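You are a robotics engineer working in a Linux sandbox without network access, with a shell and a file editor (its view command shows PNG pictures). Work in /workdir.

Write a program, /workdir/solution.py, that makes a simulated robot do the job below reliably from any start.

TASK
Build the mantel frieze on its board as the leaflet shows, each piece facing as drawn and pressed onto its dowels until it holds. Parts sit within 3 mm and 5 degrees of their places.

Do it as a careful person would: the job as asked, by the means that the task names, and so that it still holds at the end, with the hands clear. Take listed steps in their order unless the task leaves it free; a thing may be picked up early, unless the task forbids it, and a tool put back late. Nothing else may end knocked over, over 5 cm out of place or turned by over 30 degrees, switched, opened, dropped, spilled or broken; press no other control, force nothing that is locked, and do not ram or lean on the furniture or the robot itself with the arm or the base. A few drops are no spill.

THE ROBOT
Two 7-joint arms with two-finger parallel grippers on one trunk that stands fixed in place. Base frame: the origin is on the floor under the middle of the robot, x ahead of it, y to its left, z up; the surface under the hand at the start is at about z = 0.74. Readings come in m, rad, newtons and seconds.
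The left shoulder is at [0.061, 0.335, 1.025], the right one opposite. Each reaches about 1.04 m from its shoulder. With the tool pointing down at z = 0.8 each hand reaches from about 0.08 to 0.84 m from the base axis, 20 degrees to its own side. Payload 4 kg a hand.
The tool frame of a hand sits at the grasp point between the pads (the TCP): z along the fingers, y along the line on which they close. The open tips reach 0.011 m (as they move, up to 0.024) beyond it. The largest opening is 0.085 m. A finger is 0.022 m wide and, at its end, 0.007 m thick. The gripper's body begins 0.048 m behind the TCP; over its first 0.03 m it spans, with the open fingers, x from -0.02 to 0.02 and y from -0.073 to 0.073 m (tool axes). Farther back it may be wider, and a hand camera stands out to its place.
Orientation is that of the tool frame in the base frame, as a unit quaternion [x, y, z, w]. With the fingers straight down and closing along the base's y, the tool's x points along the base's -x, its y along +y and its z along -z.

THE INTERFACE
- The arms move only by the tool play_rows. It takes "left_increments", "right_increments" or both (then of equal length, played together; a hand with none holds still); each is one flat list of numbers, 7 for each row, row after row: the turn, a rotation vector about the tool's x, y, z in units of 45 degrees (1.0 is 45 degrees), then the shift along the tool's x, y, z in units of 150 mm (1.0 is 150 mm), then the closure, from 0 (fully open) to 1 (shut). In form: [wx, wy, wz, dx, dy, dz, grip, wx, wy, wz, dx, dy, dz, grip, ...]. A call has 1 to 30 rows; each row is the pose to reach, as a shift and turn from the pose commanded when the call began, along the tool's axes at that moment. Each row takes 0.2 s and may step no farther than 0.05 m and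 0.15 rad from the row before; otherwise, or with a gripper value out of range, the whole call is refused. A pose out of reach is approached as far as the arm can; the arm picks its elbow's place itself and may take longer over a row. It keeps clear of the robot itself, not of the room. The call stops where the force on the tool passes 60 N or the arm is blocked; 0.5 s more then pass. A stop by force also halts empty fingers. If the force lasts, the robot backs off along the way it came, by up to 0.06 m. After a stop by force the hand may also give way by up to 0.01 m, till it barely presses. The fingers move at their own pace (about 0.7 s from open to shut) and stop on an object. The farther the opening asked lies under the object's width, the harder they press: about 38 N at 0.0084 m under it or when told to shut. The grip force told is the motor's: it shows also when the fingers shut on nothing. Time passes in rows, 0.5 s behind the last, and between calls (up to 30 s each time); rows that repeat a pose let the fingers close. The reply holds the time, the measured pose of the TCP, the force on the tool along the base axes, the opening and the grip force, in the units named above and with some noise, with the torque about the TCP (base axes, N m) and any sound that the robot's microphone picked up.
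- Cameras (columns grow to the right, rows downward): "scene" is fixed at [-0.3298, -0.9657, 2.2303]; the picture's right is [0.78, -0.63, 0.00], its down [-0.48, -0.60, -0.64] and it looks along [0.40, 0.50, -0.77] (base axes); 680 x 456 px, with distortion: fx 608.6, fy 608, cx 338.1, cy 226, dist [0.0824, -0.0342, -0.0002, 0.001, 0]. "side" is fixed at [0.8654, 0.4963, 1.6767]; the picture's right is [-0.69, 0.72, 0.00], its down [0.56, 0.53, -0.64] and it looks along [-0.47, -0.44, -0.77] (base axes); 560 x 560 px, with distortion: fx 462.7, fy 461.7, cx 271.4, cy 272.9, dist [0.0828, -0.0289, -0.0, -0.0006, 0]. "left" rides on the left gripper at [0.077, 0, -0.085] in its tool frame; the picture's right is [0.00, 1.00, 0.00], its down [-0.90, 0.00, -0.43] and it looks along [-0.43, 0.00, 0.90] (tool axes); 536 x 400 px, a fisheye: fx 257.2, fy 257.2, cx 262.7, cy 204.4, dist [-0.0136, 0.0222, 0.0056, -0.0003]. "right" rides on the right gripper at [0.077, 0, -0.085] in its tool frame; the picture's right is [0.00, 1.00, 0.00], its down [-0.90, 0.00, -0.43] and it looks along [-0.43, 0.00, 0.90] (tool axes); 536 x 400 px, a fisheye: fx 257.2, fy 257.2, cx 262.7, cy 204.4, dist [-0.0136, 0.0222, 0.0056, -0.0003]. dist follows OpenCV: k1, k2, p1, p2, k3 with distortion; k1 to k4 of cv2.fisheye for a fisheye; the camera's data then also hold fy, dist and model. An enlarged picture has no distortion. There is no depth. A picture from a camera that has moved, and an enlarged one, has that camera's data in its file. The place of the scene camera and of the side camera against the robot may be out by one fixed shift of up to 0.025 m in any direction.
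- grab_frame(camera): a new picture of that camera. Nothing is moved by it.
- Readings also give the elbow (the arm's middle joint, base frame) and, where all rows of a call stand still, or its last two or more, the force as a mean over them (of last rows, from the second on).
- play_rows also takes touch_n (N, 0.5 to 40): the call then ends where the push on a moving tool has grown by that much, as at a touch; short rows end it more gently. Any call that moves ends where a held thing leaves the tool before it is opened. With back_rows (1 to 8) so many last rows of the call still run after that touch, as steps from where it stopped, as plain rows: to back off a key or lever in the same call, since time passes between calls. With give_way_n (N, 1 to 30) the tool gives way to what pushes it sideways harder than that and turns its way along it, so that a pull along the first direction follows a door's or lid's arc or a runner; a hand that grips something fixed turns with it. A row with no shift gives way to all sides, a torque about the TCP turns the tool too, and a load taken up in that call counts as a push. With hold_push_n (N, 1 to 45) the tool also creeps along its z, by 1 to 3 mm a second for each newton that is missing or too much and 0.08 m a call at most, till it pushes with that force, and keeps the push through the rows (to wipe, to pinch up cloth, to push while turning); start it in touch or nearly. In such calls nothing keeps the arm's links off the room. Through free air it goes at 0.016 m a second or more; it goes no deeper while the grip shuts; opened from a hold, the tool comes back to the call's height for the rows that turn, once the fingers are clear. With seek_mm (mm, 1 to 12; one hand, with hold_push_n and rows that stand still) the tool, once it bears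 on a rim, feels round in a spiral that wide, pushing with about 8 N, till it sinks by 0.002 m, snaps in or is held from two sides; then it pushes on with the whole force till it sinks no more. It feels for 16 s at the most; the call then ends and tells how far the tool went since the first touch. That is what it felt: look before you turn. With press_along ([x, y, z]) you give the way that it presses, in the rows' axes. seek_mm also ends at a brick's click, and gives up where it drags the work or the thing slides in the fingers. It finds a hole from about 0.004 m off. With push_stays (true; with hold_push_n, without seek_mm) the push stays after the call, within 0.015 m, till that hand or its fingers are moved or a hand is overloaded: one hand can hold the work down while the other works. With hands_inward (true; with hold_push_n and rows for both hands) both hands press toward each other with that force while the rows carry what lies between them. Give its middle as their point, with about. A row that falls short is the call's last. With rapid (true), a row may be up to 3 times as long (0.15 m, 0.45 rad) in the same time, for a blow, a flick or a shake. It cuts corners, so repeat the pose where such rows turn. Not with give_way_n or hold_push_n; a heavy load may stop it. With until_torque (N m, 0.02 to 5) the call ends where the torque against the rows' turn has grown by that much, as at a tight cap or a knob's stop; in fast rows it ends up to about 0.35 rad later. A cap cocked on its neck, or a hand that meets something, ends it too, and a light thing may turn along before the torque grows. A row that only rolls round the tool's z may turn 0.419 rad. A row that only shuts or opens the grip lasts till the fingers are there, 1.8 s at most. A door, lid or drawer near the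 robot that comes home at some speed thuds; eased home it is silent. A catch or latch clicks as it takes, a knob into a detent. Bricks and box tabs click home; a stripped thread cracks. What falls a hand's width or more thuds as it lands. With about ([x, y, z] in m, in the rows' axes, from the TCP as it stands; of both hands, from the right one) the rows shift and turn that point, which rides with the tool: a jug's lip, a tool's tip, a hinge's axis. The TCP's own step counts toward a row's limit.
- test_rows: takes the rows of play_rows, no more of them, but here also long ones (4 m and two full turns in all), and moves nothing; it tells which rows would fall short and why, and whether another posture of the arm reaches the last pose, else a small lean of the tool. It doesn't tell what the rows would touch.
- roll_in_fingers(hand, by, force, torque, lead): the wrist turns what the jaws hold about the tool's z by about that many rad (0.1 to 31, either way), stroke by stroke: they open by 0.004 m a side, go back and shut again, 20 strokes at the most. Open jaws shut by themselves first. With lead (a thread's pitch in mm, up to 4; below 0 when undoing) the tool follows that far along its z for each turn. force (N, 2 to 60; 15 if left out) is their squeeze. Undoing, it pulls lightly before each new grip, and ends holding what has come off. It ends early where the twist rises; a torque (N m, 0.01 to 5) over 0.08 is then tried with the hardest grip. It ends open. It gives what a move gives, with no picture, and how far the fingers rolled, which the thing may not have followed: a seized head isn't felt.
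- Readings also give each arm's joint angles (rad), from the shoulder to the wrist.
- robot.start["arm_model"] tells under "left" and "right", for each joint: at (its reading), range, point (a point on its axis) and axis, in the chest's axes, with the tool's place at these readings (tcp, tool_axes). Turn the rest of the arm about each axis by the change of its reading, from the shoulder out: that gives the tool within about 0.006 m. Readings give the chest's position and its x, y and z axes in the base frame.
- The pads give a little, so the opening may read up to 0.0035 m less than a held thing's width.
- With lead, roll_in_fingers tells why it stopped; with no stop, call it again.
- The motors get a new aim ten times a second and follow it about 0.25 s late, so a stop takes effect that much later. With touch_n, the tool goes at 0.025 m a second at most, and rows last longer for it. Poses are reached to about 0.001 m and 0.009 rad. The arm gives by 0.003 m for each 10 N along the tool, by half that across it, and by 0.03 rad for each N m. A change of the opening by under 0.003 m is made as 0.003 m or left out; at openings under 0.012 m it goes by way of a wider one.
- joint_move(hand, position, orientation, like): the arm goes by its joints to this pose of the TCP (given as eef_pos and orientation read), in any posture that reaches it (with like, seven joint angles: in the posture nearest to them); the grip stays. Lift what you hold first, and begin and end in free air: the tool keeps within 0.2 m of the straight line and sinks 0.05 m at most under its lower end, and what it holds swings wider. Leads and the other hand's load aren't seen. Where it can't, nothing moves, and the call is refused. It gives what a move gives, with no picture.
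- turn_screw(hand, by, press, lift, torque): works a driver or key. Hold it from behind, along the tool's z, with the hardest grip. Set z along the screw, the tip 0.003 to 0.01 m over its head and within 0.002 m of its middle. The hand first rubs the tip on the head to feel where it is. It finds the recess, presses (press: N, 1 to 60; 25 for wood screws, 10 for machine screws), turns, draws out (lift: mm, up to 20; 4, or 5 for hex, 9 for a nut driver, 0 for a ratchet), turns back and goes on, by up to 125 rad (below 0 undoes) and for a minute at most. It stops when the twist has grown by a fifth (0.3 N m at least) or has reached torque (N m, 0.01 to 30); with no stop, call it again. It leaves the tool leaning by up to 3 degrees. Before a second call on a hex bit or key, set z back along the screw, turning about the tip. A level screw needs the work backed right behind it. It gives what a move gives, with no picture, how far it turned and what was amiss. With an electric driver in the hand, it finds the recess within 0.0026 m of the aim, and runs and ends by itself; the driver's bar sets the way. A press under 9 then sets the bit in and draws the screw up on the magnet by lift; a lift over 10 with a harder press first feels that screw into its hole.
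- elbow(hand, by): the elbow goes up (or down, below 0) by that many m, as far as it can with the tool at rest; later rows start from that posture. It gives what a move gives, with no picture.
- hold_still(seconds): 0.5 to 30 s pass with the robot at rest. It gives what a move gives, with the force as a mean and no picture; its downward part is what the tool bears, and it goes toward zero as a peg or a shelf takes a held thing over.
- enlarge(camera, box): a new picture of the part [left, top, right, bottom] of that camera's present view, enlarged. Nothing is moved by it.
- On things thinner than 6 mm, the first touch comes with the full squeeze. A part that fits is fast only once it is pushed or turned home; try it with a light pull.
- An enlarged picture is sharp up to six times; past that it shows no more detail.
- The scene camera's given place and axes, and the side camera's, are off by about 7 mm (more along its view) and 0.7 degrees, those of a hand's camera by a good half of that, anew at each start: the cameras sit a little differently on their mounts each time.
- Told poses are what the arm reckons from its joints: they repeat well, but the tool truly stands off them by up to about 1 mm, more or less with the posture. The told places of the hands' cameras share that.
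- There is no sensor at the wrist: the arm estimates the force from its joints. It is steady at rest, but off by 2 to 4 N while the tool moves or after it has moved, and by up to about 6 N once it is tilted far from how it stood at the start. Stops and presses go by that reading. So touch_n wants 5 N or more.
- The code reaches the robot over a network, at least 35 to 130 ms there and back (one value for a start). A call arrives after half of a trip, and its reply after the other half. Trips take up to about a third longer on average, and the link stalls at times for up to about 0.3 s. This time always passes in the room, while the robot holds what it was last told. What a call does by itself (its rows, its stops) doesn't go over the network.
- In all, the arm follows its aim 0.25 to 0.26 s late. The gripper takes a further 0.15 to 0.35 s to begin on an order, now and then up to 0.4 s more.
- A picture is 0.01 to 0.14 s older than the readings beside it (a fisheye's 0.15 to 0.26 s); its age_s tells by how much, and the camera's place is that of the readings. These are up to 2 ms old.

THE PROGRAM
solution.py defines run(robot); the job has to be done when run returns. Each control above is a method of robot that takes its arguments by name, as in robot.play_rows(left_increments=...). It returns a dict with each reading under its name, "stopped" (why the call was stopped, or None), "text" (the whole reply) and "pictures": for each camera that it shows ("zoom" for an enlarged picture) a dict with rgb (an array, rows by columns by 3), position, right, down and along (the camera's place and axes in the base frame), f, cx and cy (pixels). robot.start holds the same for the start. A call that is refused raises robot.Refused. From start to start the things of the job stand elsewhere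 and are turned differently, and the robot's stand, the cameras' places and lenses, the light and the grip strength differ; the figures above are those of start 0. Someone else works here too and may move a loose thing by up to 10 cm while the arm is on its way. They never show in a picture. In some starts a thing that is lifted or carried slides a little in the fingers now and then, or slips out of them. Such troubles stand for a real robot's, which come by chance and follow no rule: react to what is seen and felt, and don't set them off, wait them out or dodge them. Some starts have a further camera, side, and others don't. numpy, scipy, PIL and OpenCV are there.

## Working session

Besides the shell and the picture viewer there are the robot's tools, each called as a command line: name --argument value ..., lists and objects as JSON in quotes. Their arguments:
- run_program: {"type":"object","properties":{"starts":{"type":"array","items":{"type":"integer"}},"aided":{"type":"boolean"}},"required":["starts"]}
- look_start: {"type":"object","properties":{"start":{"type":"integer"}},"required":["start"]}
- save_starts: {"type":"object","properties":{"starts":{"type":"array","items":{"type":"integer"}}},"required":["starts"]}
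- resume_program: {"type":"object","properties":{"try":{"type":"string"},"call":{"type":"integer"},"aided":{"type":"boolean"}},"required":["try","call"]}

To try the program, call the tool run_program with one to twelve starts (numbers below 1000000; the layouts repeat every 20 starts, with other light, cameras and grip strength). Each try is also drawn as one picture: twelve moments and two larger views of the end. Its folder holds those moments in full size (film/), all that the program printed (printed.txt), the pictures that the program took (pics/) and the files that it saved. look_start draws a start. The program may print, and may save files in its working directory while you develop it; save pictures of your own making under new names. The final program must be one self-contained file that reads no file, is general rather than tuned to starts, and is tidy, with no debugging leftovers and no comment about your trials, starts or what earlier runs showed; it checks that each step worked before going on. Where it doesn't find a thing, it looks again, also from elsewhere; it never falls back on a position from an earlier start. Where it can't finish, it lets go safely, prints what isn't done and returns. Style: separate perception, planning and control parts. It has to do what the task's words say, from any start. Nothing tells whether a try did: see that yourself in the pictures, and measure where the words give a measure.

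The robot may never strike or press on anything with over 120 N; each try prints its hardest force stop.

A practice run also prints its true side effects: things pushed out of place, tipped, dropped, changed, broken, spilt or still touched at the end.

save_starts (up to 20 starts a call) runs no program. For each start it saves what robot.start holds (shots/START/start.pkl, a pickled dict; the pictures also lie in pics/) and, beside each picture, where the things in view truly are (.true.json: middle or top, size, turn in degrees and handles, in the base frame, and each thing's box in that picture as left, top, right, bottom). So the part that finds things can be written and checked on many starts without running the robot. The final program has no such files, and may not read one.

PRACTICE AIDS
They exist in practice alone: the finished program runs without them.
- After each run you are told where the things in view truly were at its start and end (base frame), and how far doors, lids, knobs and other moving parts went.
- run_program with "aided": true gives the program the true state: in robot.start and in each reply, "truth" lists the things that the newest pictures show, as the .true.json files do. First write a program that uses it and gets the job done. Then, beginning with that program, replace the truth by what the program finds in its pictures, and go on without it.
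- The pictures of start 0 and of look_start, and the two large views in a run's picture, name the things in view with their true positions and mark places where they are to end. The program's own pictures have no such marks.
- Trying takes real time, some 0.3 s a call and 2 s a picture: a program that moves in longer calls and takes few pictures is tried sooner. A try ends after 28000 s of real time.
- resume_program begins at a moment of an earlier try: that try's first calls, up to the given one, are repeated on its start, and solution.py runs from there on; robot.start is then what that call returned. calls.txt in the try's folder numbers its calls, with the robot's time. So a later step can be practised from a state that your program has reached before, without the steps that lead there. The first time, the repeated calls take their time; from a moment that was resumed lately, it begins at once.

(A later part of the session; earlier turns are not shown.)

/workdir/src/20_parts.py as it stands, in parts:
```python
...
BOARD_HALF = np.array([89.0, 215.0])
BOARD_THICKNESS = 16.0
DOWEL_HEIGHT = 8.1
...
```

```bash
cd /workdir && cat src/40_reach.py src/60_control.py xl2.py e6.py build.sh dev.py sv.py pr.sh
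```

```text
# ======================================================================================
# Planning, part 1: what an arm can reach, and paths
# ======================================================================================

HAND_DOWN = turn(EY, np.pi)


def hand_pose(position, yaw=0.0, pitch=0.0):
    """Tool pointing down, turned by yaw; a positive pitch swings the camera's side down."""
    return shift(*position) @ turn(EZ, yaw) @ turn(EY, -pitch) @ HAND_DOWN


def straight(start, goal, step, count=None, turn_step=0.12):
    twist = to_twist(inverse(start) @ goal)
    count = count or int(np.ceil(max(np.linalg.norm(twist[:3]) / step,
                                     np.linalg.norm(twist[3:]) / turn_step, 0.5)))
    return [start @ from_twist(twist * (k + 1) / count) for k in range(count)]


class Reach:
    """The arm as shoulder, elbow and wrist, with the elbow up and a little outward."""

    def __init__(self, model, start):
        axes, origin = np.array(start["chest axes"]), np.array(start["chest position"])
        points = np.array(model["point"]) @ axes + origin
        tcp = np.array(model["tcp"]) @ axes + origin
        self.shoulder, self.side = points[1], np.sign(points[1, 1])
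        self.upper, self.fore = np.linalg.norm(points[[3, 5]] - points[[1, 3]], axis=1)
        self.hand = np.linalg.norm(tcp - points[5])
        self.limits = np.array(model["range"])[:, 1]
        tool = pose((np.array(model["tool_axes"]) @ axes).T, tcp)
        self.roll_sign = np.sign(np.array(model["axis"][6]) @ axes @ tool[:3, 2])
        self.roll_zero = 0.0
        self.roll_zero = model["at"][6] - self._roll(tool, unit(points[5] - points[3]))

    def wrist(self, tools):
        return tools[..., :3, 3] - self.hand * tools[..., :3, 2]

    def _roll(self, tools, forearm):
        across, along = (tools[..., :3, 1] * forearm).sum(-1), (tools[..., :3, 0] * forearm).sum(-1)
        return wrap(self.roll_zero - self.roll_sign * np.arctan2(across, along))

    def joints(self, tools):
        """Distance from shoulder to wrist, bend of the wrist and roll of the last joint."""
        line = self.wrist(tools) - self.shoulder
        span = np.linalg.norm(line, axis=-1, keepdims=True)
        line = line / span
        foot = np.clip((self.upper ** 2 - self.fore ** 2 + span ** 2) / (2 * span), 0, self.upper)
        outward = self.side * unit(np.cross(EZ, line))
        upward = self.side * np.cross(line, outward)
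        elbow = foot * line + np.sqrt(self.upper ** 2 - foot ** 2) * unit(upward + 0.25 * outward)
        forearm = unit(span * line - elbow)
        bend = np.arccos(np.clip((forearm * tools[..., :3, 2]).sum(-1), -1, 1))
        return span[..., 0], bend, self._roll(tools, forearm)


# ======================================================================================
# Control: the arms, through the robot's calls
# ======================================================================================

class Arm:
    """One arm: its readings, the pose it was last told to take, and its camera."""

    def __init__(self, name, start):
        self.name = name
        self.side = 1 if name == "left" else -1
        self.read(start)
        self.aim = self.pose
        self.opening = MAX_OPENING
        self.lens = start["pictures"][name]
        self.told_mount = inverse(self.pose) @ told_camera_pose(self.lens)
        self.mount = self.told_mount
        self.reach = Reach(start["arm_model"][name], start)

    def read(self, reply):
        rotation = Rotation.from_quat(reply[self.name + "_orientation"]).as_matrix()
        self.pose = pose(rotation, reply[self.name + "_eef_pos"])
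        self.force = np.array(reply.get(self.name + "_mean force", reply[self.name + "_force"]))
        self.width = reply[self.name + "_gripper_width"]
        self.joints = np.array(reply[self.name + "_joint angles"])

    def rows(self, poses):
        back, closure = inverse(self.aim), float(np.clip(1 - self.opening / MAX_OPENING, 0, 1))
        twists = [to_twist(back @ p) for p in poses]
        return [float(v) for t in twists for v in (*t[3:] / (np.pi / 4), *t[:3] / 0.15, closure)]

    def lens_box(self, points):
        """The part of the fisheye picture that holds these points."""
        x, y, z = apply(inverse(self.pose @ self.mount), points).T
        radius = np.hypot(x, y) + 1e-9
        angle = np.arctan2(radius, z)
        bent = angle * np.polyval([*self.lens["dist"][::-1], 1], angle ** 2) * self.lens["f"] / radius
        pixels = np.c_[x * bent + self.lens["cx"], y * bent + self.lens["cy"]]
        size = np.array(self.lens["rgb"].shape[1::-1])
        low = np.clip(pixels.min(0), 0, size - 40)
        return [int(v) for v in (*low, *np.clip(pixels.max(0), low + 39, size - 1))]


class Body:
    """Both arms.  Paths are lists of tool poses in the base frame, one for each row."""

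    def __init__(self, robot):
        self.robot = robot
        self.arms = [Arm(name, robot.start) for name in ("left", "right")]
        self.reply = robot.start

    def other(self, arm):
        return self.arms[1 - self.arms.index(arm)]

    def _take(self, reply):
        self.reply = reply
        for arm in self.arms:
            arm.read(reply)

    def play(self, paths, pressing=False, **options):
        """Play the paths ({arm: poses}) together; False if the robot stopped them early."""
        length = max(len(poses) for poses in paths.values())
        paths = {arm: poses + poses[-1:] * (length - len(poses)) for arm, poses in paths.items()}
        for first in range(0, length, 20):
            part = {arm: poses[first:first + 20] for arm, poses in paths.items()}
            self._take(self.robot.play_rows(
                **{arm.name + "_increments": arm.rows(poses) for arm, poses in part.items()}, **options))
            stopped = self.reply["stopped"]
            for arm, poses in part.items():
                miss = to_twist(inverse(poses[-1]) @ arm.pose)
                if stopped or "hold_push_n" in options:
                    arm.aim = arm.pose
                elif pressing:
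                    arm.aim = poses[-1]
                else:       # the readings scatter round the true aim, so they are averaged in
                    share = 0.4 if np.linalg.norm(miss[:3]) < 1.5 * MM else 0.8
                    arm.aim = poses[-1] @ from_twist(share * miss)
            if stopped:
                return False
        return True

    def within_reach(self, paths):
        length = min(30, max(len(poses) for poses in paths.values()))
        rows = {arm.name + "_increments": arm.rows([poses[i] for i in np.linspace(0, len(poses) - 1, length).round().astype(int)])
                for arm, poses in paths.items()}
        return "fall short" not in self.robot.test_rows(**rows)["text"]

    def glide(self, goals, step=0.02, rest=2, **options):
        """Straight moves ({arm: pose}) that take equal time."""
        count = max(len(straight(arm.aim, goal, step)) for arm, goal in goals.items())
        return self.play({arm: straight(arm.aim, goal, step, count) + [goal] * rest
                          for arm, goal in goals.items()}, **options)

    def set_fingers(self, openings):
        for arm, opening in openings.items():
            arm.opening = opening
        self.play({arm: [arm.aim] for arm in openings}, pressing=True)

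    def look(self, arm, points):
        """An enlarged picture round these points; the view also tells where the tool was."""
        picture = self.robot.enlarge(camera=arm.name, box=arm.lens_box(points))["pictures"]["zoom"]
        tool = told_camera_pose(picture) @ inverse(arm.told_mount)
        tool[:3, 3] = arm.pose[:3, 3]
        hand = [(tool, Convex(box_corners(*box)), 1.0 * MM) for box in hand_boxes(arm.width)[:8]]
        view = View(picture, tool @ arm.mount, hand)
        view.tool = tool
        return view


import pickle,time
np.set_printoptions(precision=4,suppress=True,linewidth=170)
SHOTS=[]
def keep(v,tag,**k):
    SHOTS.append(dict(rgb=v.rgb,f=v.f,cx=v.centre[0],cy=v.centre[1],camera=v.camera,tool=v.tool,tag=tag,**k)); return v
def tw(T): return (to_twist(T)*[1e3,1e3,1e3,57.3,57.3,57.3]).round(2)
def say(body,arm,t=''):
    r=body.reply; print(t,'t',r['time'],'p',arm.pose[:3,3],'F',arm.force,'T',r[arm.name+'_wrist_torque'],'w',arm.width,r[arm.name+'_finger_force'],r['stopped'],{k:v for k,v in r.items() if not k.startswith(('left_','right_','chest','left j','right j')) and k not in('text','time','stopped','pictures','truth')})
def aim_camera(arm,P,dist,yaw,pitch):
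    T=hand_pose((0,0,0),yaw,pitch); C=T@arm.mount
    T[:3,3]=P-C[:3,2]*dist-C[:3,3]; return T
def goto(body,arm,T,long=None):
    A=arm.aim; y0=heading(A@inverse(HAND_DOWN)); y1=heading(T@inverse(HAND_DOWN))
    r1=arm.reach.joints(T)[2]; want=-(r1-arm.joints[6])*arm.reach.roll_sign
    d=wrap(y1-y0); d+=2*np.pi*np.round((want-d)/(2*np.pi))
    n=int(np.ceil(max(abs(d)/0.1,np.linalg.norm(T[:3,3]-A[:3,3])/0.04,1)))+4
    rest=rotation_vector(inverse(turn(EZ,d)@A)@T); path=[]
    for k in range(1,n+1):
        s=k/n; Q=turn(EZ,d*s)@A@from_twist(np.r_[0,0,0,rest*s]); Q[:3,3]=A[:3,3]*(1-s)+T[:3,3]*s; path.append(Q)
    if not body.within_reach({arm:path}): print('not in reach',T[:3,3],d)
    return body.play({arm:path+[T]*2})
def calibrate(body,arm,B):
    V=[];F=[]
    for yaw,pitch,y in ((0,0,.13),(80,-15,.13),(170,0,.11),(0,-25,.03),(0,22,.05)):
        P=apply(B,[0,y*arm.side,0])
        goto(body,arm,aim_camera(arm,P,0.22,yaw*DEG*arm.side,pitch*DEG))
        v=body.look(arm,apply(arm.pose@arm.mount,box_corners((-.45,-.55,1),(.45,.3,1)))); f=fit_board(v,B,[.005,.005,.004,.01,.01,.02],(16,5,3))
        V.append(v);F.append(f); print(yaw,pitch,round(f.support,2),tw(inverse(B)@f.pose),arm.joints[5:],np.array(arm.reach.joints(arm.pose)))
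    arm.mount,arm.board,rms=solve_mount(V,F,arm.mount,B)
    print(arm.name,'mount',tw(inverse(arm.told_mount)@arm.mount),'board',tw(arm.board),rms)
    for v,f in zip(V,F): print('   ',tw(inverse(arm.board)@v.tool@arm.mount@inverse(v.camera)@f.pose))
def park(body,arm): goto(body,arm,hand_pose((0.42,0.42*arm.side,1.0),0.4*arm.side))
def run(robot):
    body=Body(robot); L,R=body.arms
    B=pose(np.eye(3),[0.6095,0.0995,0.757])
    park(body,R); calibrate(body,L,B); park(body,L)
    calibrate(body,R,B); park(body,R)
    arm=L
    P=np.array([0.501,0.645,0.75]); G=shift(.501,.645,.74)@turn(EZ,-1*DEG)
    goto(body,arm,hand_pose(P+[0,0,0.07],0))
    v=keep(body.look(arm,P+box_corners([-.045]*3,[.045]*3)*[1,1,.3]),'pick')
    fs=[fit_shape([v],GROOVED.shape,G@turn(EZ,a),[.003,.003,.002,.002,.002,.05],(24,14,8,5,3,3)) for a in (0,np.pi)]
    f=max(fs,key=lambda f:f.support); G=f.pose; print([f.support for f in fs],tw(G))
    G=shift(*G[:3,3])@turn(EZ,heading(G))
    g=hand_pose((0,0,0.002+finger_reach(0.048)),0)
    body.set_fingers({arm:0.064})
    goto(body,arm,shift(z=.04)@G@g); body.glide({arm:G@g}); say(body,arm,'down')
    body.set_fingers({arm:0.0}); say(body,arm,'shut')
    body.glide({arm:shift(z=.08)@G@g}); say(body,arm,'up')
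    S=arm.board@GROOVED.slots[0]
    goto(body,arm,shift(z=.06)@S@g); body.glide({arm:shift(z=.022)@S@g})
    v=keep(body.look(arm,apply(S,box_corners((-.06,-.06,0),(.045,.06,.035)))),'hover')
    f=fit_shape([v],GROOVED.shape,v.tool@inverse(g),[.002,.001,.002,.01,.03,.01],(14,8,5,3,3)); g2=inverse(f.pose)@v.tool
    print('in hand',f.support,tw(g@inverse(g2)))
    fb=fit_board(v,arm.board,[.0005]*3+[.002]*3,(5,3),[(f.pose,GROOVED.hull,1*MM)]); print('board',fb.support,fb.matches[0].count,tw(inverse(arm.board)@fb.pose))
    S=fb.pose@GROOVED.slots[0]
    body.glide({arm:shift(z=.011)@S@g2}); say(body,arm,'11')
    for z in (8,6,4,2,0,-2,-4,-6,-8,-10):
        body.glide({arm:shift(z=z*MM)@S@g2},pressing=True); say(body,arm,f'{z} {tw(inverse(S)@arm.pose@inverse(g2))}')
    v=keep(body.look(arm,apply(S,box_corners((-.06,-.06,0),(.045,.06,.035)))),'pressed')
    body.glide({arm:shift(z=0*MM)@S@g2},pressing=True); say(body,arm,'0')
    body.glide({arm:shift(z=2*MM)@S@g2},pressing=True); say(body,arm,'pull')
    body.glide({arm:shift(z=0*MM)@S@g2},pressing=True); say(body,arm,'0')
    body.set_fingers({arm:0.06}); body.glide({arm:shift(z=.05)@S@g2})
    v=keep(body.look(arm,apply(S,box_corners((-.06,-.06,0),(.045,.06,.035)))),'after')
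    f=fit_shape([v],GROOVED.shape,S,[.002]*3+[.03]*3); print('after',f.support,tw(inverse(S)@f.pose))
    pickle.dump(SHOTS,open('shots.pkl','wb'))
#!/bin/bash
# build.sh [extra files]: concatenates the sources
cd /workdir; cat src/*.py "$@" > solution.py; python3 -m py_compile solution.py
import glob,pickle,sys,time
def load(upto='99'):
    return ''.join(open(f).read() for f in sorted(glob.glob('/workdir/src/*.py')) if f.split('/')[-1][:2]<=upto)
exec(compile(load(),'built','exec'))
np.set_printoptions(precision=4,suppress=True,linewidth=170)
from mont import mont
def draw(view,items,scale=1,text=''):
    im=cv2.resize(view.rgb[...,::-1],None,fx=scale,fy=scale,interpolation=cv2.INTER_CUBIC)
    for k,(shape,place) in enumerate(items):
        p,_=shape.visible_edges(apply(inverse(place),view.eye)); p=apply(place,p); p=p[view.shows(p)]
        for q in (view.project(p)+0.5)*scale-0.5:
            cv2.circle(im,(int(q[0]*16),int(q[1]*16)),10,[(0,255,0),(255,0,255),(0,255,255)][k%3],-1,cv2.LINE_AA,4)
    cv2.putText(im,text,(5,18),0,0.55,(0,0,255),2)
    return im
import pickle,cv2,sys,numpy as np
from mont import mont
S=pickle.load(open(sys.argv[1]+'/shots.pkl','rb'))
idx=eval(sys.argv[4]) if len(sys.argv)>4 else range(len(S))
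ims=[]
for i in idx:
    z=S[i]; im=z['rgb'][...,::-1].copy(); cv2.putText(im,f"{i} {z.get('tag','')}",(5,22),0,0.7,(0,255,255),2); ims.append(im)
mont(ims,'v/a.png',int(sys.argv[2]),float(sys.argv[3]))
#!/bin/bash
# print the newest run's output
d=$(ls -d /workdir/runs/*/ | tail -1); cat $d/printed.txt
```

View /workdir/start0/pics/000_scene.png

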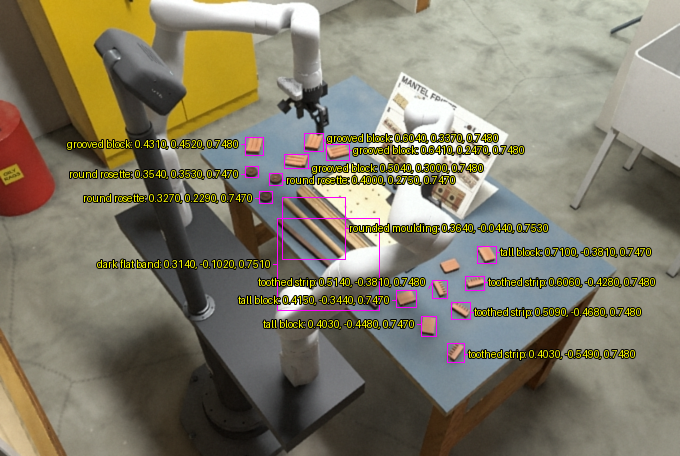

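```bash
cd /workdir && ls runs runs/008* && cat runs/008*/calls.txt | tail -42 | cut -c1-150; cat runs/008*/printed.txt | cut -c1-220 | tail -30
```

```text
runs:
002_start1
003_start1
004_start1
005_start1
006_start1
007_start1
008_start1

runs/008_start1:
calls.txt
film
film.png
pics
printed.txt
shots.pkl
solution.py
36 54.7 s test_rows
37 57.8 s play_rows
38 57.9 s enlarge
39 58.2 s test_rows
40 62.5 s play_rows
41 62.6 s test_rows
42 67.2 s play_rows
43 71.7 s play_rows
44 76.3 s play_rows
45 77.8 s play_rows
46 77.9 s enlarge
47 79.1 s play_rows
48 79.2 s test_rows
49 81.1 s play_rows
50 82.7 s play_rows
51 84.4 s play_rows
52 86.1 s play_rows
53 86.2 s test_rows
54 90.7 s play_rows
55 95.3 s play_rows
56 99.8 s play_rows
57 102.2 s play_rows
58 103.6 s play_rows
59 103.6 s enlarge
60 104.9 s play_rows
61 106.0 s play_rows
62 107.2 s play_rows
63 108.4 s play_rows
64 109.5 s play_rows
65 110.7 s play_rows
66 111.8 s play_rows
67 113.0 s play_rows
68 114.2 s play_rows
69 115.3 s play_rows
70 116.5 s play_rows
71 116.5 s enlarge
72 117.7 s play_rows
73 118.9 s play_rows
74 120.0 s play_rows
75 121.6 s play_rows
76 123.2 s play_rows
77 123.2 s enlarge
0 22 0.68 [-1.36  1.17  5.7  -0.04 -0.31  0.17] [0.771 1.854] [0.5655 0.889  1.6694]
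right mount [-0.69 -0.54  3.38  0.38 -0.09  0.08] board [609.5   99.4  758.62   0.05  -0.06   0.1 ] 0.6549477831086045
    [ 0.08 -0.09 -0.02  0.07 -0.11 -0.04]
    [-0.15 -0.07  0.11  0.17 -0.1   0.05]
    [ 0.13 -0.05  0.1  -0.03  0.01  0.  ]
    [-0.    0.22 -0.21 -0.23  0.01  0.05]
    [-0.18  0.06  0.4  -0.03  0.12 -0.05]
not in reach [0.501 0.645 0.82 ] 5.87762014124653
[np.float64(0.8080615107652371), np.float64(0.4786059111254315)] [501.06 645.71 740.21   0.03  -0.    -1.01]
down t 82.7 p [0.5013 0.646  0.7639] F [-0.32  0.82  0.08] T [0.01, -0.2, 0.16] w 0.0643 0.2 None {}
shut t 84.4 p [0.5012 0.646  0.7639] F [-0.5   0.74  0.22] T [0.0, -0.2, 0.16] w 0.0479 32.6 None {}
up t 86.1 p [0.5007 0.6457 0.8438] F [-0.29  0.42  0.  ] T [-0.01, -0.16, -0.11] w 0.0479 32.5 None {}
not in reach [0.6014 0.2803 0.8411] -6.263513612327852
in hand 0.6806917112119851 [-0.3  -0.09 -4.25  0.14  0.31  0.1 ]
board 0.9103179168683283 4 [ 0.01 -0.03  0.06 -0.04  0.02 -0.02]
11 t 104.9 p [0.6012 0.2807 0.7965] F [-0.09  1.31  0.24] T [-0.13, -0.19, 0.0] w 0.0479 32.8 None {}
8 [ 0.05 -0.52  8.29  0.28 -0.14  0.02] t 106.0 p [0.6016 0.2798 0.7936] F [0.06 1.34 0.73] T [-0.13, -0.14, 0.04] w 0.0479 32.8 None {}
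6 [ 0.25 -0.42  5.89  0.28 -0.14  0.02] t 107.2 p [0.6018 0.2799 0.7912] F [0.25 1.26 0.78] T [-0.18, -0.07, 0.11] w 0.0479 33.0 None {}
4 [ 0.05 -0.32  3.79  0.28 -0.14  0.02] t 108.4 p [0.6016 0.28   0.7891] F [0.23 1.59 0.7 ] T [-0.24, -0.01, 0.0] w 0.0479 32.3 None {}
2 [ 0.05 -0.22  1.79  0.28 -0.14  0.02] t 109.5 p [0.6016 0.2801 0.7871] F [0.13 1.95 0.92] T [-0.3, 0.0, -0.03] w 0.0479 32.7 None {}
0 [ 0.29 -0.22  1.59  0.28 -0.03  0.02] t 110.7 p [0.6019 0.2801 0.7869] F [-0.85  2.19  4.49] T [-0.31, 0.05, 0.0] w 0.0479 32.4 None {}
-2 [ 0.29 -0.22  1.59  0.28 -0.03  0.02] t 111.8 p [0.6019 0.2801 0.7869] F [-1.64  2.33  6.55] T [-0.37, 0.06, -0.01] w 0.0479 32.8 None {}
-4 [ 0.39 -0.22  1.59  0.28 -0.03  0.02] t 113.0 p [0.602  0.2801 0.7869] F [-2.81  2.63 10.02] T [-0.31, 0.13, -0.01] w 0.0479 32.9 None {}
-6 [ 0.39 -0.26  1.49  0.39 -0.03  0.02] t 114.2 p [0.602  0.28   0.7868] F [-3.97  2.88 13.47] T [-0.34, 0.16, 0.0] w 0.0479 32.6 None {}
-8 [ 0.39 -0.26  1.49  0.39 -0.03  0.02] t 115.3 p [0.602  0.28   0.7868] F [-5.21  3.18 16.99] T [-0.32, 0.19, -0.01] w 0.0479 32.8 None {}
-10 [ 0.39 -0.26  1.39  0.39 -0.03  0.02] t 116.5 p [0.602  0.28   0.7867] F [-6.49  3.45 20.52] T [-0.29, 0.16, -0.01] w 0.0479 33.0 None {}
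0 t 117.7 p [0.6021 0.2801 0.7869] F [-1.26  2.4   5.39] T [-0.34, 0.02, -0.01] w 0.0479 32.6 None {}
pull t 118.9 p [0.6021 0.2801 0.787 ] F [0.08 2.09 1.55] T [-0.36, 0.05, 0.0] w 0.0479 32.4 None {}
0 t 120.0 p [0.6021 0.2801 0.7869] F [-0.77  2.31  4.26] T [-0.34, 0.01, 0.0] w 0.0479 32.9 None {}
after 0.7205243381256725 [ 0.37 -0.5   1.61  0.17 -0.09  0.07]
```

```bash
cd /workdir && sed -i 's/BOARD_THICKNESS = 16.0/BOARD_THICKNESS = 18.0/' src/20_parts.py && cat > solution.py <<'EOF'
import numpy as np
def say(r,t):
    print(t,r['time'],r['left_eef_pos'],r['left_orientation'],r['left_force'],r['left_wrist_torque'],r['left_gripper_width'],r['stopped'],[k for k in r if not k.startswith(('left_','right_'))])
def run(robot):
    say(robot.start,'start')
    for n in (22,26,30,35,40,45):
        r=robot.play_rows(left_increments=[0,0,0,0,0,0,1]*6,hold_push_n=n); say(r,n)
    print(r['text'])
    for k in range(8):
        r=robot.play_rows(left_increments=[0,0,0,0,0,-0.002/0.15,1]*2); say(r,'up')
    print(r['text'])
EOF
```

```text
(no output)
```

resume_program --try "008_start1" --call 70

```text
start 1: the program ran to its end; ended at 135 s after 14 calls; force stops 0; side effects: frieze board is still touched; frieze triglyph0 is still touched; picture: runs/009_start1/film.png
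truly, at the start (base frame, m): grooved block middle [0.501, 0.645, 0.748], turned -91.0 degrees; grooved block middle [0.55, 0.392, 0.748], turned -90.0 degrees; grooved block middle [0.738, 0.544, 0.748], turned 102.0 degrees; grooved block middle [0.745, 0.384, 0.748], turned -132.0 degrees; round rosette middle [0.409, 0.365, 0.747], turned 1.0 degrees; round rosette middle [0.654, 0.441, 0.747], turned -125.0 degrees; round rosette middle [0.6, 0.576, 0.747], turned 9.0 degrees; dark flat band middle [0.36, 0.075, 0.751], turned -89.0 degrees; toothed strip middle [0.581, -0.319, 0.748], turned 64.0 degrees; toothed strip middle [0.7, -0.191, 0.748], turned -123.0 degrees; toothed strip middle [0.427, -0.397, 0.748], turned -28.0 degrees; toothed strip middle [0.631, -0.171, 0.748], turned 6.0 degrees; rounded moulding middle [0.408, 0.08, 0.753], turned -91.0 degrees; tall block middle [0.574, -0.157, 0.747], turned -105.0 degrees; tall block middle [0.511, -0.21, 0.747], turned 176.0 degrees; tall block middle [0.503, -0.365, 0.747], turned 48.0 degrees
truly, at the end (base frame, m): grooved block middle [0.602, 0.28, 0.767], turned -90.0 degrees; grooved block middle [0.55, 0.392, 0.748], turned -90.0 degrees; grooved block middle [0.738, 0.544, 0.748], turned 102.0 degrees; grooved block middle [0.745, 0.384, 0.748], turned -132.0 degrees; round rosette middle [0.409, 0.365, 0.747], turned 1.0 degrees; round rosette middle [0.654, 0.441, 0.747], turned -125.0 degrees; round rosette middle [0.6, 0.576, 0.747], turned 9.0 degrees; dark flat band middle [0.36, 0.075, 0.751], turned -89.0 degrees; toothed strip middle [0.581, -0.319, 0.748], turned 64.0 degrees; toothed strip middle [0.7, -0.191, 0.748], turned -123.0 degrees; toothed strip middle [0.427, -0.397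, 0.748], turned -28.0 degrees; toothed strip middle [0.631, -0.171, 0.748], turned 6.0 degrees; rounded moulding middle [0.408, 0.08, 0.753], turned -91.0 degrees; tall block middle [0.574, -0.157, 0.747], turned -105.0 degrees; tall block middle [0.511, -0.21, 0.747], turned 176.0 degrees; tall block middle [0.503, -0.365, 0.747], turned 48.0 degrees
about the tool's z of", 'chest position', 'chest axes', 'pictures']
up 128.9 [0.6041, 0.28, 0.7793] [0.001, 1.0, 0.0, 0.004] [-9.7, 4.4, 37.9] [-0.07, 0.3, -0.04] 0.0479 None ['stopped', 'text', 'time', "left joints allow a turn about the tool's z of", 'chest position', 'chest axes', 'pictures']
up 129.9 [0.6041, 0.28, 0.7793] [0.001, 1.0, 0.0, 0.004] [-8.6, 4.3, 34.8] [-0.1, 0.27, -0.04] 0.0479 None ['stopped', 'text', 'time', "left joints allow a turn about the tool's z of", 'chest position', 'chest axes', 'pictures']
up 130.8 [0.6041, 0.28, 0.7793] [0.001, 1.0, 0.0, 0.003] [-7.6, 4.1, 31.2] [-0.09, 0.21, -0.04] 0.0479 None ['stopped', 'text', 'time', "left joints allow a turn about the tool's z of", 'chest position', 'chest axes', 'pictures']
up 131.8 [0.6041, 0.28, 0.7793] [0.001, 1.0, 0.0, 0.003] [-6.1, 3.7, 27.7] [-0.07, 0.22, -0.06] 0.0479 None ['stopped', 'text', 'time', "left joints allow a turn about the tool's z of", 'chest position', 'chest axes', 'pictures']
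up 132.8 [0.6041, 0.28, 0.7793] [0.001, 1.0, 0.0, 0.003] [-5.0, 3.2, 24.3] [-0.02, 0.17, -0.05] 0.0479 None ['stopped', 'text', 'time', "left joints allow a turn about the tool's z of", 'chest position', 'chest axes', 'pictures']
up 133.7 [0.6041, 0.28, 0.7793] [0.001, 1.0, 0.0, 0.003] [-3.6, 3.1, 20.8] [-0.06, 0.15, -0.04] 0.0479 None ['stopped', 'text', 'time', "left joints allow a turn about the tool's z of", 'chest position', 'chest axes', 'pictures']
up 134.7 [0.6041, 0.28, 0.7793] [0.001, 1.0, 0.0, 0.003] [-2.3, 3.1, 17.3] [-0.09, 0.11, -0.04] 0.0479 None ['stopped', 'text', 'time', "left joints allow a turn about the tool's z of", 'chest position', 'chest axes', 'pictures']
time: 134.7
left_eef_pos: [0.6041, 0.28, 0.7793]
left_orientation: [0.001, 1.0, 0.0, 0.003]
left_force: [-2.3, 3.1, 17.3]
left_wrist_torque: [-0.09, 0.11, -0.04]
left_gripper_width: 0.0479
left_finger_force: 32.5
left_joint angles: [-0.218, 0.934, -0.565, 1.461, 0.579, 0.908, 2.623]
left_elbow: [0.3871, 0.4089, 1.2779]
right_eef_pos: [0.4048, -0.4144, 0.9993]
right_orientation: [0.211, 0.977, 0.0, 0.005]
right_force: [-1.0, 0.6, 1.1]
right_wrist_torque: [-0.11, -0.25, 0.02]
right_gripper_width: 0.0853
right_finger_force: 0.0
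right_joint angles: [-0.209, 0.157, 0.04, 1.845, -0.007, 1.127, 2.965]
right_elbow: [0.124, -0.349, 1.4401]
left joints allow a turn about the tool's z of: [0.698, -6.283]
chest position: [-0.0002, -0.0002, 1.0248]
chest axes: [[1.0, 0.0, 0.0004], [0.0, 1.0, 0.0001], [-0.0004, -0.0001, 1.0]]
```

```bash
cd /workdir && ./pr.sh | cut -c1-200 | head -40
```

```text
start 116.5 [0.602, 0.2799, 0.7867] [0.0, 1.0, 0.002, 0.004] [-6.7, 3.4, 20.4] [-0.29, 0.16, -0.01] 0.0479 None ['stopped', 'text', 'time', "left joints allow a turn about the tool's z of", 'chest pos
22 118.2 [0.6021, 0.2799, 0.7865] [0.0, 1.0, 0.003, 0.004] [-7.7, 3.5, 22.6] [-0.27, 0.12, -0.01] 0.0479 None ['stopped', 'text', 'time', "left joints allow a turn about the tool's z of", 'chest posit
26 120.0 [0.6023, 0.2799, 0.7851] [0.0, 1.0, 0.003, 0.006] [-8.8, 4.0, 25.6] [-0.21, 0.16, 0.03] 0.0479 None ['stopped', 'text', 'time', "left joints allow a turn about the tool's z of", 'chest positi
30 121.7 [0.6038, 0.2798, 0.7804] [0.001, 1.0, 0.003, 0.008] [-6.5, 3.5, 26.0] [-0.1, -0.03, 0.0] 0.0479 None ['stopped', 'text', 'time', "left joints allow a turn about the tool's z of", 'chest posit
35 123.5 [0.604, 0.28, 0.7794] [0.001, 1.0, 0.0, 0.005] [-9.4, 4.3, 36.4] [-0.09, 0.2, -0.03] 0.0479 None ['stopped', 'text', 'time', "left joints allow a turn about the tool's z of", 'chest position'
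40 125.2 [0.6041, 0.28, 0.7793] [0.001, 1.0, 0.0, 0.005] [-10.8, 4.4, 40.1] [-0.06, 0.23, -0.02] 0.0479 None ['stopped', 'text', 'time', "left joints allow a turn about the tool's z of", 'chest positi
45 127.0 [0.6041, 0.28, 0.7793] [0.001, 1.0, 0.0, 0.004] [-12.4, 4.8, 45.1] [-0.06, 0.35, -0.04] 0.0479 None ['stopped', 'text', 'time', "left joints allow a turn about the tool's z of", 'chest positi
time: 127.0
left_eef_pos: [0.6041, 0.28, 0.7793]
left_orientation: [0.001, 1.0, 0.0, 0.004]
left_force: [-12.4, 4.8, 45.1]
left_mean force: [-12.14, 4.92, 44.24]
left_wrist_torque: [-0.06, 0.35, -0.04]
left_gripper_width: 0.0479
left_finger_force: 32.9
left_joint angles: [-0.218, 0.935, -0.564, 1.461, 0.579, 0.906, 2.623]
left_elbow: [0.3869, 0.4088, 1.2769]
right_eef_pos: [0.4041, -0.4146, 0.9996]
right_orientation: [0.211, 0.977, 0.0, 0.006]
right_force: [-1.0, 0.6, 1.2]
right_mean force: [-1.0, 0.63, 1.14]
right_wrist_torque: [-0.11, -0.26, 0.01]
right_gripper_width: 0.0853
right_finger_force: 0.1
right_joint angles: [-0.209, 0.157, 0.04, 1.845, -0.007, 1.127, 2.965]
right_elbow: [0.124, -0.349, 1.4401]
left joints allow a turn about the tool's z of: [0.698, -6.283]
chest position: [-0.0011, -0.0003, 1.025]
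chest axes: [[1.0, 0.0, 0.0011], [0.0, 1.0, 0.0003], [-0.0011, -0.0003, 1.0]]
up 128.0 [0.6041, 0.28, 0.7793] [0.001, 1.0, 0.0, 0.004] [-11.1, 4.8, 41.7] [-0.09, 0.32, -0.04] 0.0479 None ['stopped', 'text', 'time', "left joints allow a turn about the tool's z of", 'chest positi
up 128.9 [0.6041, 0.28, 0.7793] [0.001, 1.0, 0.0, 0.004] [-9.7, 4.4, 37.9] [-0.07, 0.3, -0.04] 0.0479 None ['stopped', 'text', 'time', "left joints allow a turn about the tool's z of", 'chest position
up 129.9 [0.6041, 0.28, 0.7793] [0.001, 1.0, 0.0, 0.004] [-8.6, 4.3, 34.8] [-0.1, 0.27, -0.04] 0.0479 None ['stopped', 'text', 'time', "left joints allow a turn about the tool's z of", 'chest position
up 130.8 [0.6041, 0.28, 0.7793] [0.001, 1.0, 0.0, 0.003] [-7.6, 4.1, 31.2] [-0.09, 0.21, -0.04] 0.0479 None ['stopped', 'text', 'time', "left joints allow a turn about the tool's z of", 'chest positio
up 131.8 [0.6041, 0.28, 0.7793] [0.001, 1.0, 0.0, 0.003] [-6.1, 3.7, 27.7] [-0.07, 0.22, -0.06] 0.0479 None ['stopped', 'text', 'time', "left joints allow a turn about the tool's z of", 'chest positio
up 132.8 [0.6041, 0.28, 0.7793] [0.001, 1.0, 0.0, 0.003] [-5.0, 3.2, 24.3] [-0.02, 0.17, -0.05] 0.0479 None ['stopped', 'text', 'time', "left joints allow a turn about the tool's z of", 'chest positio
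up 133.7 [0.6041, 0.28, 0.7793] [0.001, 1.0, 0.0, 0.003] [-3.6, 3.1, 20.8] [-0.06, 0.15, -0.04] 0.0479 None ['stopped', 'text', 'time', "left joints allow a turn about the tool's z of", 'chest positio
up 134.7 [0.6041, 0.28, 0.7793] [0.001, 1.0, 0.0, 0.003] [-2.3, 3.1, 17.3] [-0.09, 0.11, -0.04] 0.0479 None ['stopped', 'text', 'time', "left joints allow a turn about the tool's z of", 'chest positio
time: 134.7
left_eef_pos: [0.6041, 0.28, 0.7793]
left_orientation: [0.001, 1.0, 0.0, 0.003]
```

```bash
cd /workdir && cat > solution.py <<'EOF'
import numpy as np
def say(r,t):
    print(t,r['time'],r['left_eef_pos'],r['left_force'],r['left_wrist_torque'],r['left_gripper_width'],r['stopped'],[l for l in r['text'].split('\n') if not l.startswith(('left','right','chest','time'))])
def run(robot):
    r=robot.start; say(r,'start')
    def mv(dz,g,n=1,**k):
        rows=[]
        for i in range(n): rows+=[0,0,0,0,0,dz*(i+1)/n/0.15,g]
        rows+=rows[-7:]*2
        return robot.play_rows(left_increments=rows,**k)
    r=robot.play_rows(left_increments=[0,0,0,0,0,0,1]); say(r,'shut')
    r=mv(r['left_eef_pos'][2]-0.801,1,4); say(r,'near')
    for k in range(16):
        r=mv(0.002,1); say(r,k)
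    r=mv(-0.05,1,4)
    r=robot.play_rows(left_increments=[0,0,0,0,0,0,0.3])
    r=mv(r['left_eef_pos'][2]-0.783,0.3,4)
    r=robot.play_rows(left_increments=[0,0,0,0,0,0,1]); say(r,'grip')
    for k in range(8):
        r=mv(-0.002,1); say(r,'up')
EOF
```

```text
(no output)
```

resume_program --try "008_start1" --call 76

```text
start 1: the program ran to its end; ended at 161 s after 30 calls; force stops 0; side effects: frieze triglyph0 is still touched; picture: runs/010_start1/film.png
truly, at the start (base frame, m): grooved block middle [0.501, 0.645, 0.748], turned -91.0 degrees; grooved block middle [0.55, 0.392, 0.748], turned -90.0 degrees; grooved block middle [0.738, 0.544, 0.748], turned 102.0 degrees; grooved block middle [0.745, 0.384, 0.748], turned -132.0 degrees; round rosette middle [0.409, 0.365, 0.747], turned 1.0 degrees; round rosette middle [0.654, 0.441, 0.747], turned -125.0 degrees; round rosette middle [0.6, 0.576, 0.747], turned 9.0 degrees; dark flat band middle [0.36, 0.075, 0.751], turned -89.0 degrees; toothed strip middle [0.581, -0.319, 0.748], turned 64.0 degrees; toothed strip middle [0.7, -0.191, 0.748], turned -123.0 degrees; toothed strip middle [0.427, -0.397, 0.748], turned -28.0 degrees; toothed strip middle [0.631, -0.171, 0.748], turned 6.0 degrees; rounded moulding middle [0.408, 0.08, 0.753], turned -91.0 degrees; tall block middle [0.574, -0.157, 0.747], turned -105.0 degrees; tall block middle [0.511, -0.21, 0.747], turned 176.0 degrees; tall block middle [0.503, -0.365, 0.747], turned 48.0 degrees
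truly, at the end (base frame, m): grooved block middle [0.602, 0.28, 0.781], turned -90.0 degrees; grooved block middle [0.55, 0.392, 0.748], turned -90.0 degrees; grooved block middle [0.738, 0.544, 0.748], turned 102.0 degrees; grooved block middle [0.745, 0.384, 0.748], turned -132.0 degrees; round rosette middle [0.409, 0.365, 0.747], turned 1.0 degrees; round rosette middle [0.654, 0.441, 0.747], turned -125.0 degrees; round rosette middle [0.6, 0.576, 0.747], turned 9.0 degrees; dark flat band middle [0.36, 0.075, 0.751], turned -89.0 degrees; toothed strip middle [0.581, -0.319, 0.748], turned 64.0 degrees; toothed strip middle [0.7, -0.191, 0.748], turned -123.0 degrees; toothed strip middle [0.427, -0.397, 0.748], turned -28.0 degrees; toothed strip middle [0.631, -0.171, 0.748], turned 6.0 degrees; rounded moulding middle [0.408, 0.08, 0.753], turned -91.0 degrees; tall block middle [0.574, -0.157, 0.747], turned -105.0 degrees; tall block middle [0.511, -0.21, 0.747], turned 176.0 degrees; tall block middle [0.503, -0.365, 0.747], turned 48.0 degrees
start 123.2 [0.6019, 0.2806, 0.8353] [0.4, 0.2, 0.3] [-0.05, 0.02, -0.18] 0.0605 None []
shut 124.7 [0.6018, 0.2806, 0.835] [0.2, 0.1, 0.2] [-0.05, 0.0, -0.18] 0.0 None []
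near 126.5 [0.6024, 0.2799, 0.8014] [-1.5, 0.7, 0.8] [0.1, -0.38, 0.04] 0.0 None []
0 127.6 [0.6029, 0.2798, 0.7993] [-1.4, 0.2, 1.0] [0.17, -0.31, 0.1] 0.0 None []
1 128.8 [0.6026, 0.2797, 0.7974] [-0.9, 0.4, 1.1] [0.09, -0.22, 0.12] 0.0 None []
2 129.9 [0.6026, 0.2797, 0.7971] [0.1, 0.2, 3.7] [0.04, -0.27, 0.14] 0.0 None []
3 131.1 [0.6029, 0.2796, 0.797] [-2.1, 0.7, 8.1] [0.06, -0.14, 0.12] 0.0 None []
4 132.3 [0.603, 0.2796, 0.7969] [-1.5, 0.5, 10.9] [0.02, -0.18, 0.12] 0.0 None []
5 133.4 [0.603, 0.2796, 0.7969] [-2.7, 0.7, 14.4] [0.03, -0.15, 0.12] 0.0 None []
6 134.6 [0.6032, 0.2798, 0.797] [-3.2, 0.7, 15.9] [0.05, -0.1, 0.11] 0.0 None []
7 135.7 [0.6032, 0.2798, 0.7969] [-4.4, 0.8, 19.2] [0.08, -0.07, 0.11] 0.0 None []
8 136.9 [0.6032, 0.2798, 0.7957] [-4.8, 1.5, 21.9] [0.01, 0.07, 0.06] 0.0 None ['heard: snap']
9 138.1 [0.6032, 0.2798, 0.7957] [-6.0, 1.6, 25.3] [0.01, 0.09, 0.07] 0.0 None []
10 139.2 [0.6033, 0.2798, 0.7957] [-7.1, 1.7, 28.8] [0.04, 0.13, 0.06] 0.0 None []
11 140.4 [0.6033, 0.2799, 0.7957] [-8.6, 2.0, 32.1] [0.04, 0.13, 0.05] 0.0 None []
12 141.5 [0.6034, 0.2799, 0.7957] [-10.1, 3.4, 36.0] [0.04, 0.21, 0.02] 0.0 None []
13 142.7 [0.6034, 0.2799, 0.7956] [-11.4, 3.8, 39.4] [0.03, 0.23, -0.02] 0.0 None []
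14 143.8 [0.6035, 0.28, 0.7956] [-12.5, 4.0, 42.6] [0.07, 0.29, -0.03] 0.0 None []
15 145.0 [0.6036, 0.2801, 0.7956] [-13.7, 4.2, 46.1] [0.07, 0.31, -0.05] 0.0 None []
grip 151.7 [0.602, 0.2798, 0.7829] [-1.3, 0.5, 0.4] [0.14, -0.26, 0.01] 0.0479 None []
up 152.9 [0.6016, 0.2798, 0.7829] [-1.5, 0.0, -5.0] [0.13, -0.33, 0.02] 0.0479 None []
up 154.0 [0.6019, 0.28, 0.785] [-1.2, -0.1, -6.0] [0.23, -0.22, 0.04] 0.0479 None []
up 155.2 [0.6023, 0.2803, 0.7873] [-1.5, -0.3, -5.7] [0.22, -0.18, -0.16] 0.0479 None []
up 156.3 [0.6021, 0.28, 0.7894] [-1.7, -0.4, -5.7] [0.19, -0.37, 0.1] 0.0479 None []
up 157.5 [0.6022, 0.2801, 0.7913] [-1.8, -2.1, -6.3] [0.5, -0.34, -0.06] 0.0479 None []
up 158.7 [0.6021, 0.2798, 0.7936] [-1.4, -0.6, -6.2] [0.18, -0.27, 0.16] 0.0479 None []
up 159.8 [0.602, 0.2804, 0.7956] [-1.1, 0.6, -4.9] [0.29, -0.18, -0.03] 0.0479 None []
up 161.0 [0.6023, 0.2803, 0.7974] [-1.1, -0.8, -6.4] [0.69, -0.38, 0.01] 0.0479 None []
```

```bash
cd /workdir && ./pr.sh | cut -c1-200 | head -40
```

```text
start 123.2 [0.6019, 0.2806, 0.8353] [0.4, 0.2, 0.3] [-0.05, 0.02, -0.18] 0.0605 None []
shut 124.7 [0.6018, 0.2806, 0.835] [0.2, 0.1, 0.2] [-0.05, 0.0, -0.18] 0.0 None []
near 126.5 [0.6024, 0.2799, 0.8014] [-1.5, 0.7, 0.8] [0.1, -0.38, 0.04] 0.0 None []
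0 127.6 [0.6029, 0.2798, 0.7993] [-1.4, 0.2, 1.0] [0.17, -0.31, 0.1] 0.0 None []
1 128.8 [0.6026, 0.2797, 0.7974] [-0.9, 0.4, 1.1] [0.09, -0.22, 0.12] 0.0 None []
2 129.9 [0.6026, 0.2797, 0.7971] [0.1, 0.2, 3.7] [0.04, -0.27, 0.14] 0.0 None []
3 131.1 [0.6029, 0.2796, 0.797] [-2.1, 0.7, 8.1] [0.06, -0.14, 0.12] 0.0 None []
4 132.3 [0.603, 0.2796, 0.7969] [-1.5, 0.5, 10.9] [0.02, -0.18, 0.12] 0.0 None []
5 133.4 [0.603, 0.2796, 0.7969] [-2.7, 0.7, 14.4] [0.03, -0.15, 0.12] 0.0 None []
6 134.6 [0.6032, 0.2798, 0.797] [-3.2, 0.7, 15.9] [0.05, -0.1, 0.11] 0.0 None []
7 135.7 [0.6032, 0.2798, 0.7969] [-4.4, 0.8, 19.2] [0.08, -0.07, 0.11] 0.0 None []
8 136.9 [0.6032, 0.2798, 0.7957] [-4.8, 1.5, 21.9] [0.01, 0.07, 0.06] 0.0 None ['heard: snap']
9 138.1 [0.6032, 0.2798, 0.7957] [-6.0, 1.6, 25.3] [0.01, 0.09, 0.07] 0.0 None []
10 139.2 [0.6033, 0.2798, 0.7957] [-7.1, 1.7, 28.8] [0.04, 0.13, 0.06] 0.0 None []
11 140.4 [0.6033, 0.2799, 0.7957] [-8.6, 2.0, 32.1] [0.04, 0.13, 0.05] 0.0 None []
12 141.5 [0.6034, 0.2799, 0.7957] [-10.1, 3.4, 36.0] [0.04, 0.21, 0.02] 0.0 None []
13 142.7 [0.6034, 0.2799, 0.7956] [-11.4, 3.8, 39.4] [0.03, 0.23, -0.02] 0.0 None []
14 143.8 [0.6035, 0.28, 0.7956] [-12.5, 4.0, 42.6] [0.07, 0.29, -0.03] 0.0 None []
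15 145.0 [0.6036, 0.2801, 0.7956] [-13.7, 4.2, 46.1] [0.07, 0.31, -0.05] 0.0 None []
grip 151.7 [0.602, 0.2798, 0.7829] [-1.3, 0.5, 0.4] [0.14, -0.26, 0.01] 0.0479 None []
up 152.9 [0.6016, 0.2798, 0.7829] [-1.5, 0.0, -5.0] [0.13, -0.33, 0.02] 0.0479 None []
up 154.0 [0.6019, 0.28, 0.785] [-1.2, -0.1, -6.0] [0.23, -0.22, 0.04] 0.0479 None []
up 155.2 [0.6023, 0.2803, 0.7873] [-1.5, -0.3, -5.7] [0.22, -0.18, -0.16] 0.0479 None []
up 156.3 [0.6021, 0.28, 0.7894] [-1.7, -0.4, -5.7] [0.19, -0.37, 0.1] 0.0479 None []
up 157.5 [0.6022, 0.2801, 0.7913] [-1.8, -2.1, -6.3] [0.5, -0.34, -0.06] 0.0479 None []
up 158.7 [0.6021, 0.2798, 0.7936] [-1.4, -0.6, -6.2] [0.18, -0.27, 0.16] 0.0479 None []
up 159.8 [0.602, 0.2804, 0.7956] [-1.1, 0.6, -4.9] [0.29, -0.18, -0.03] 0.0479 None []
up 161.0 [0.6023, 0.2803, 0.7974] [-1.1, -0.8, -6.4] [0.69, -0.38, 0.01] 0.0479 None []
```

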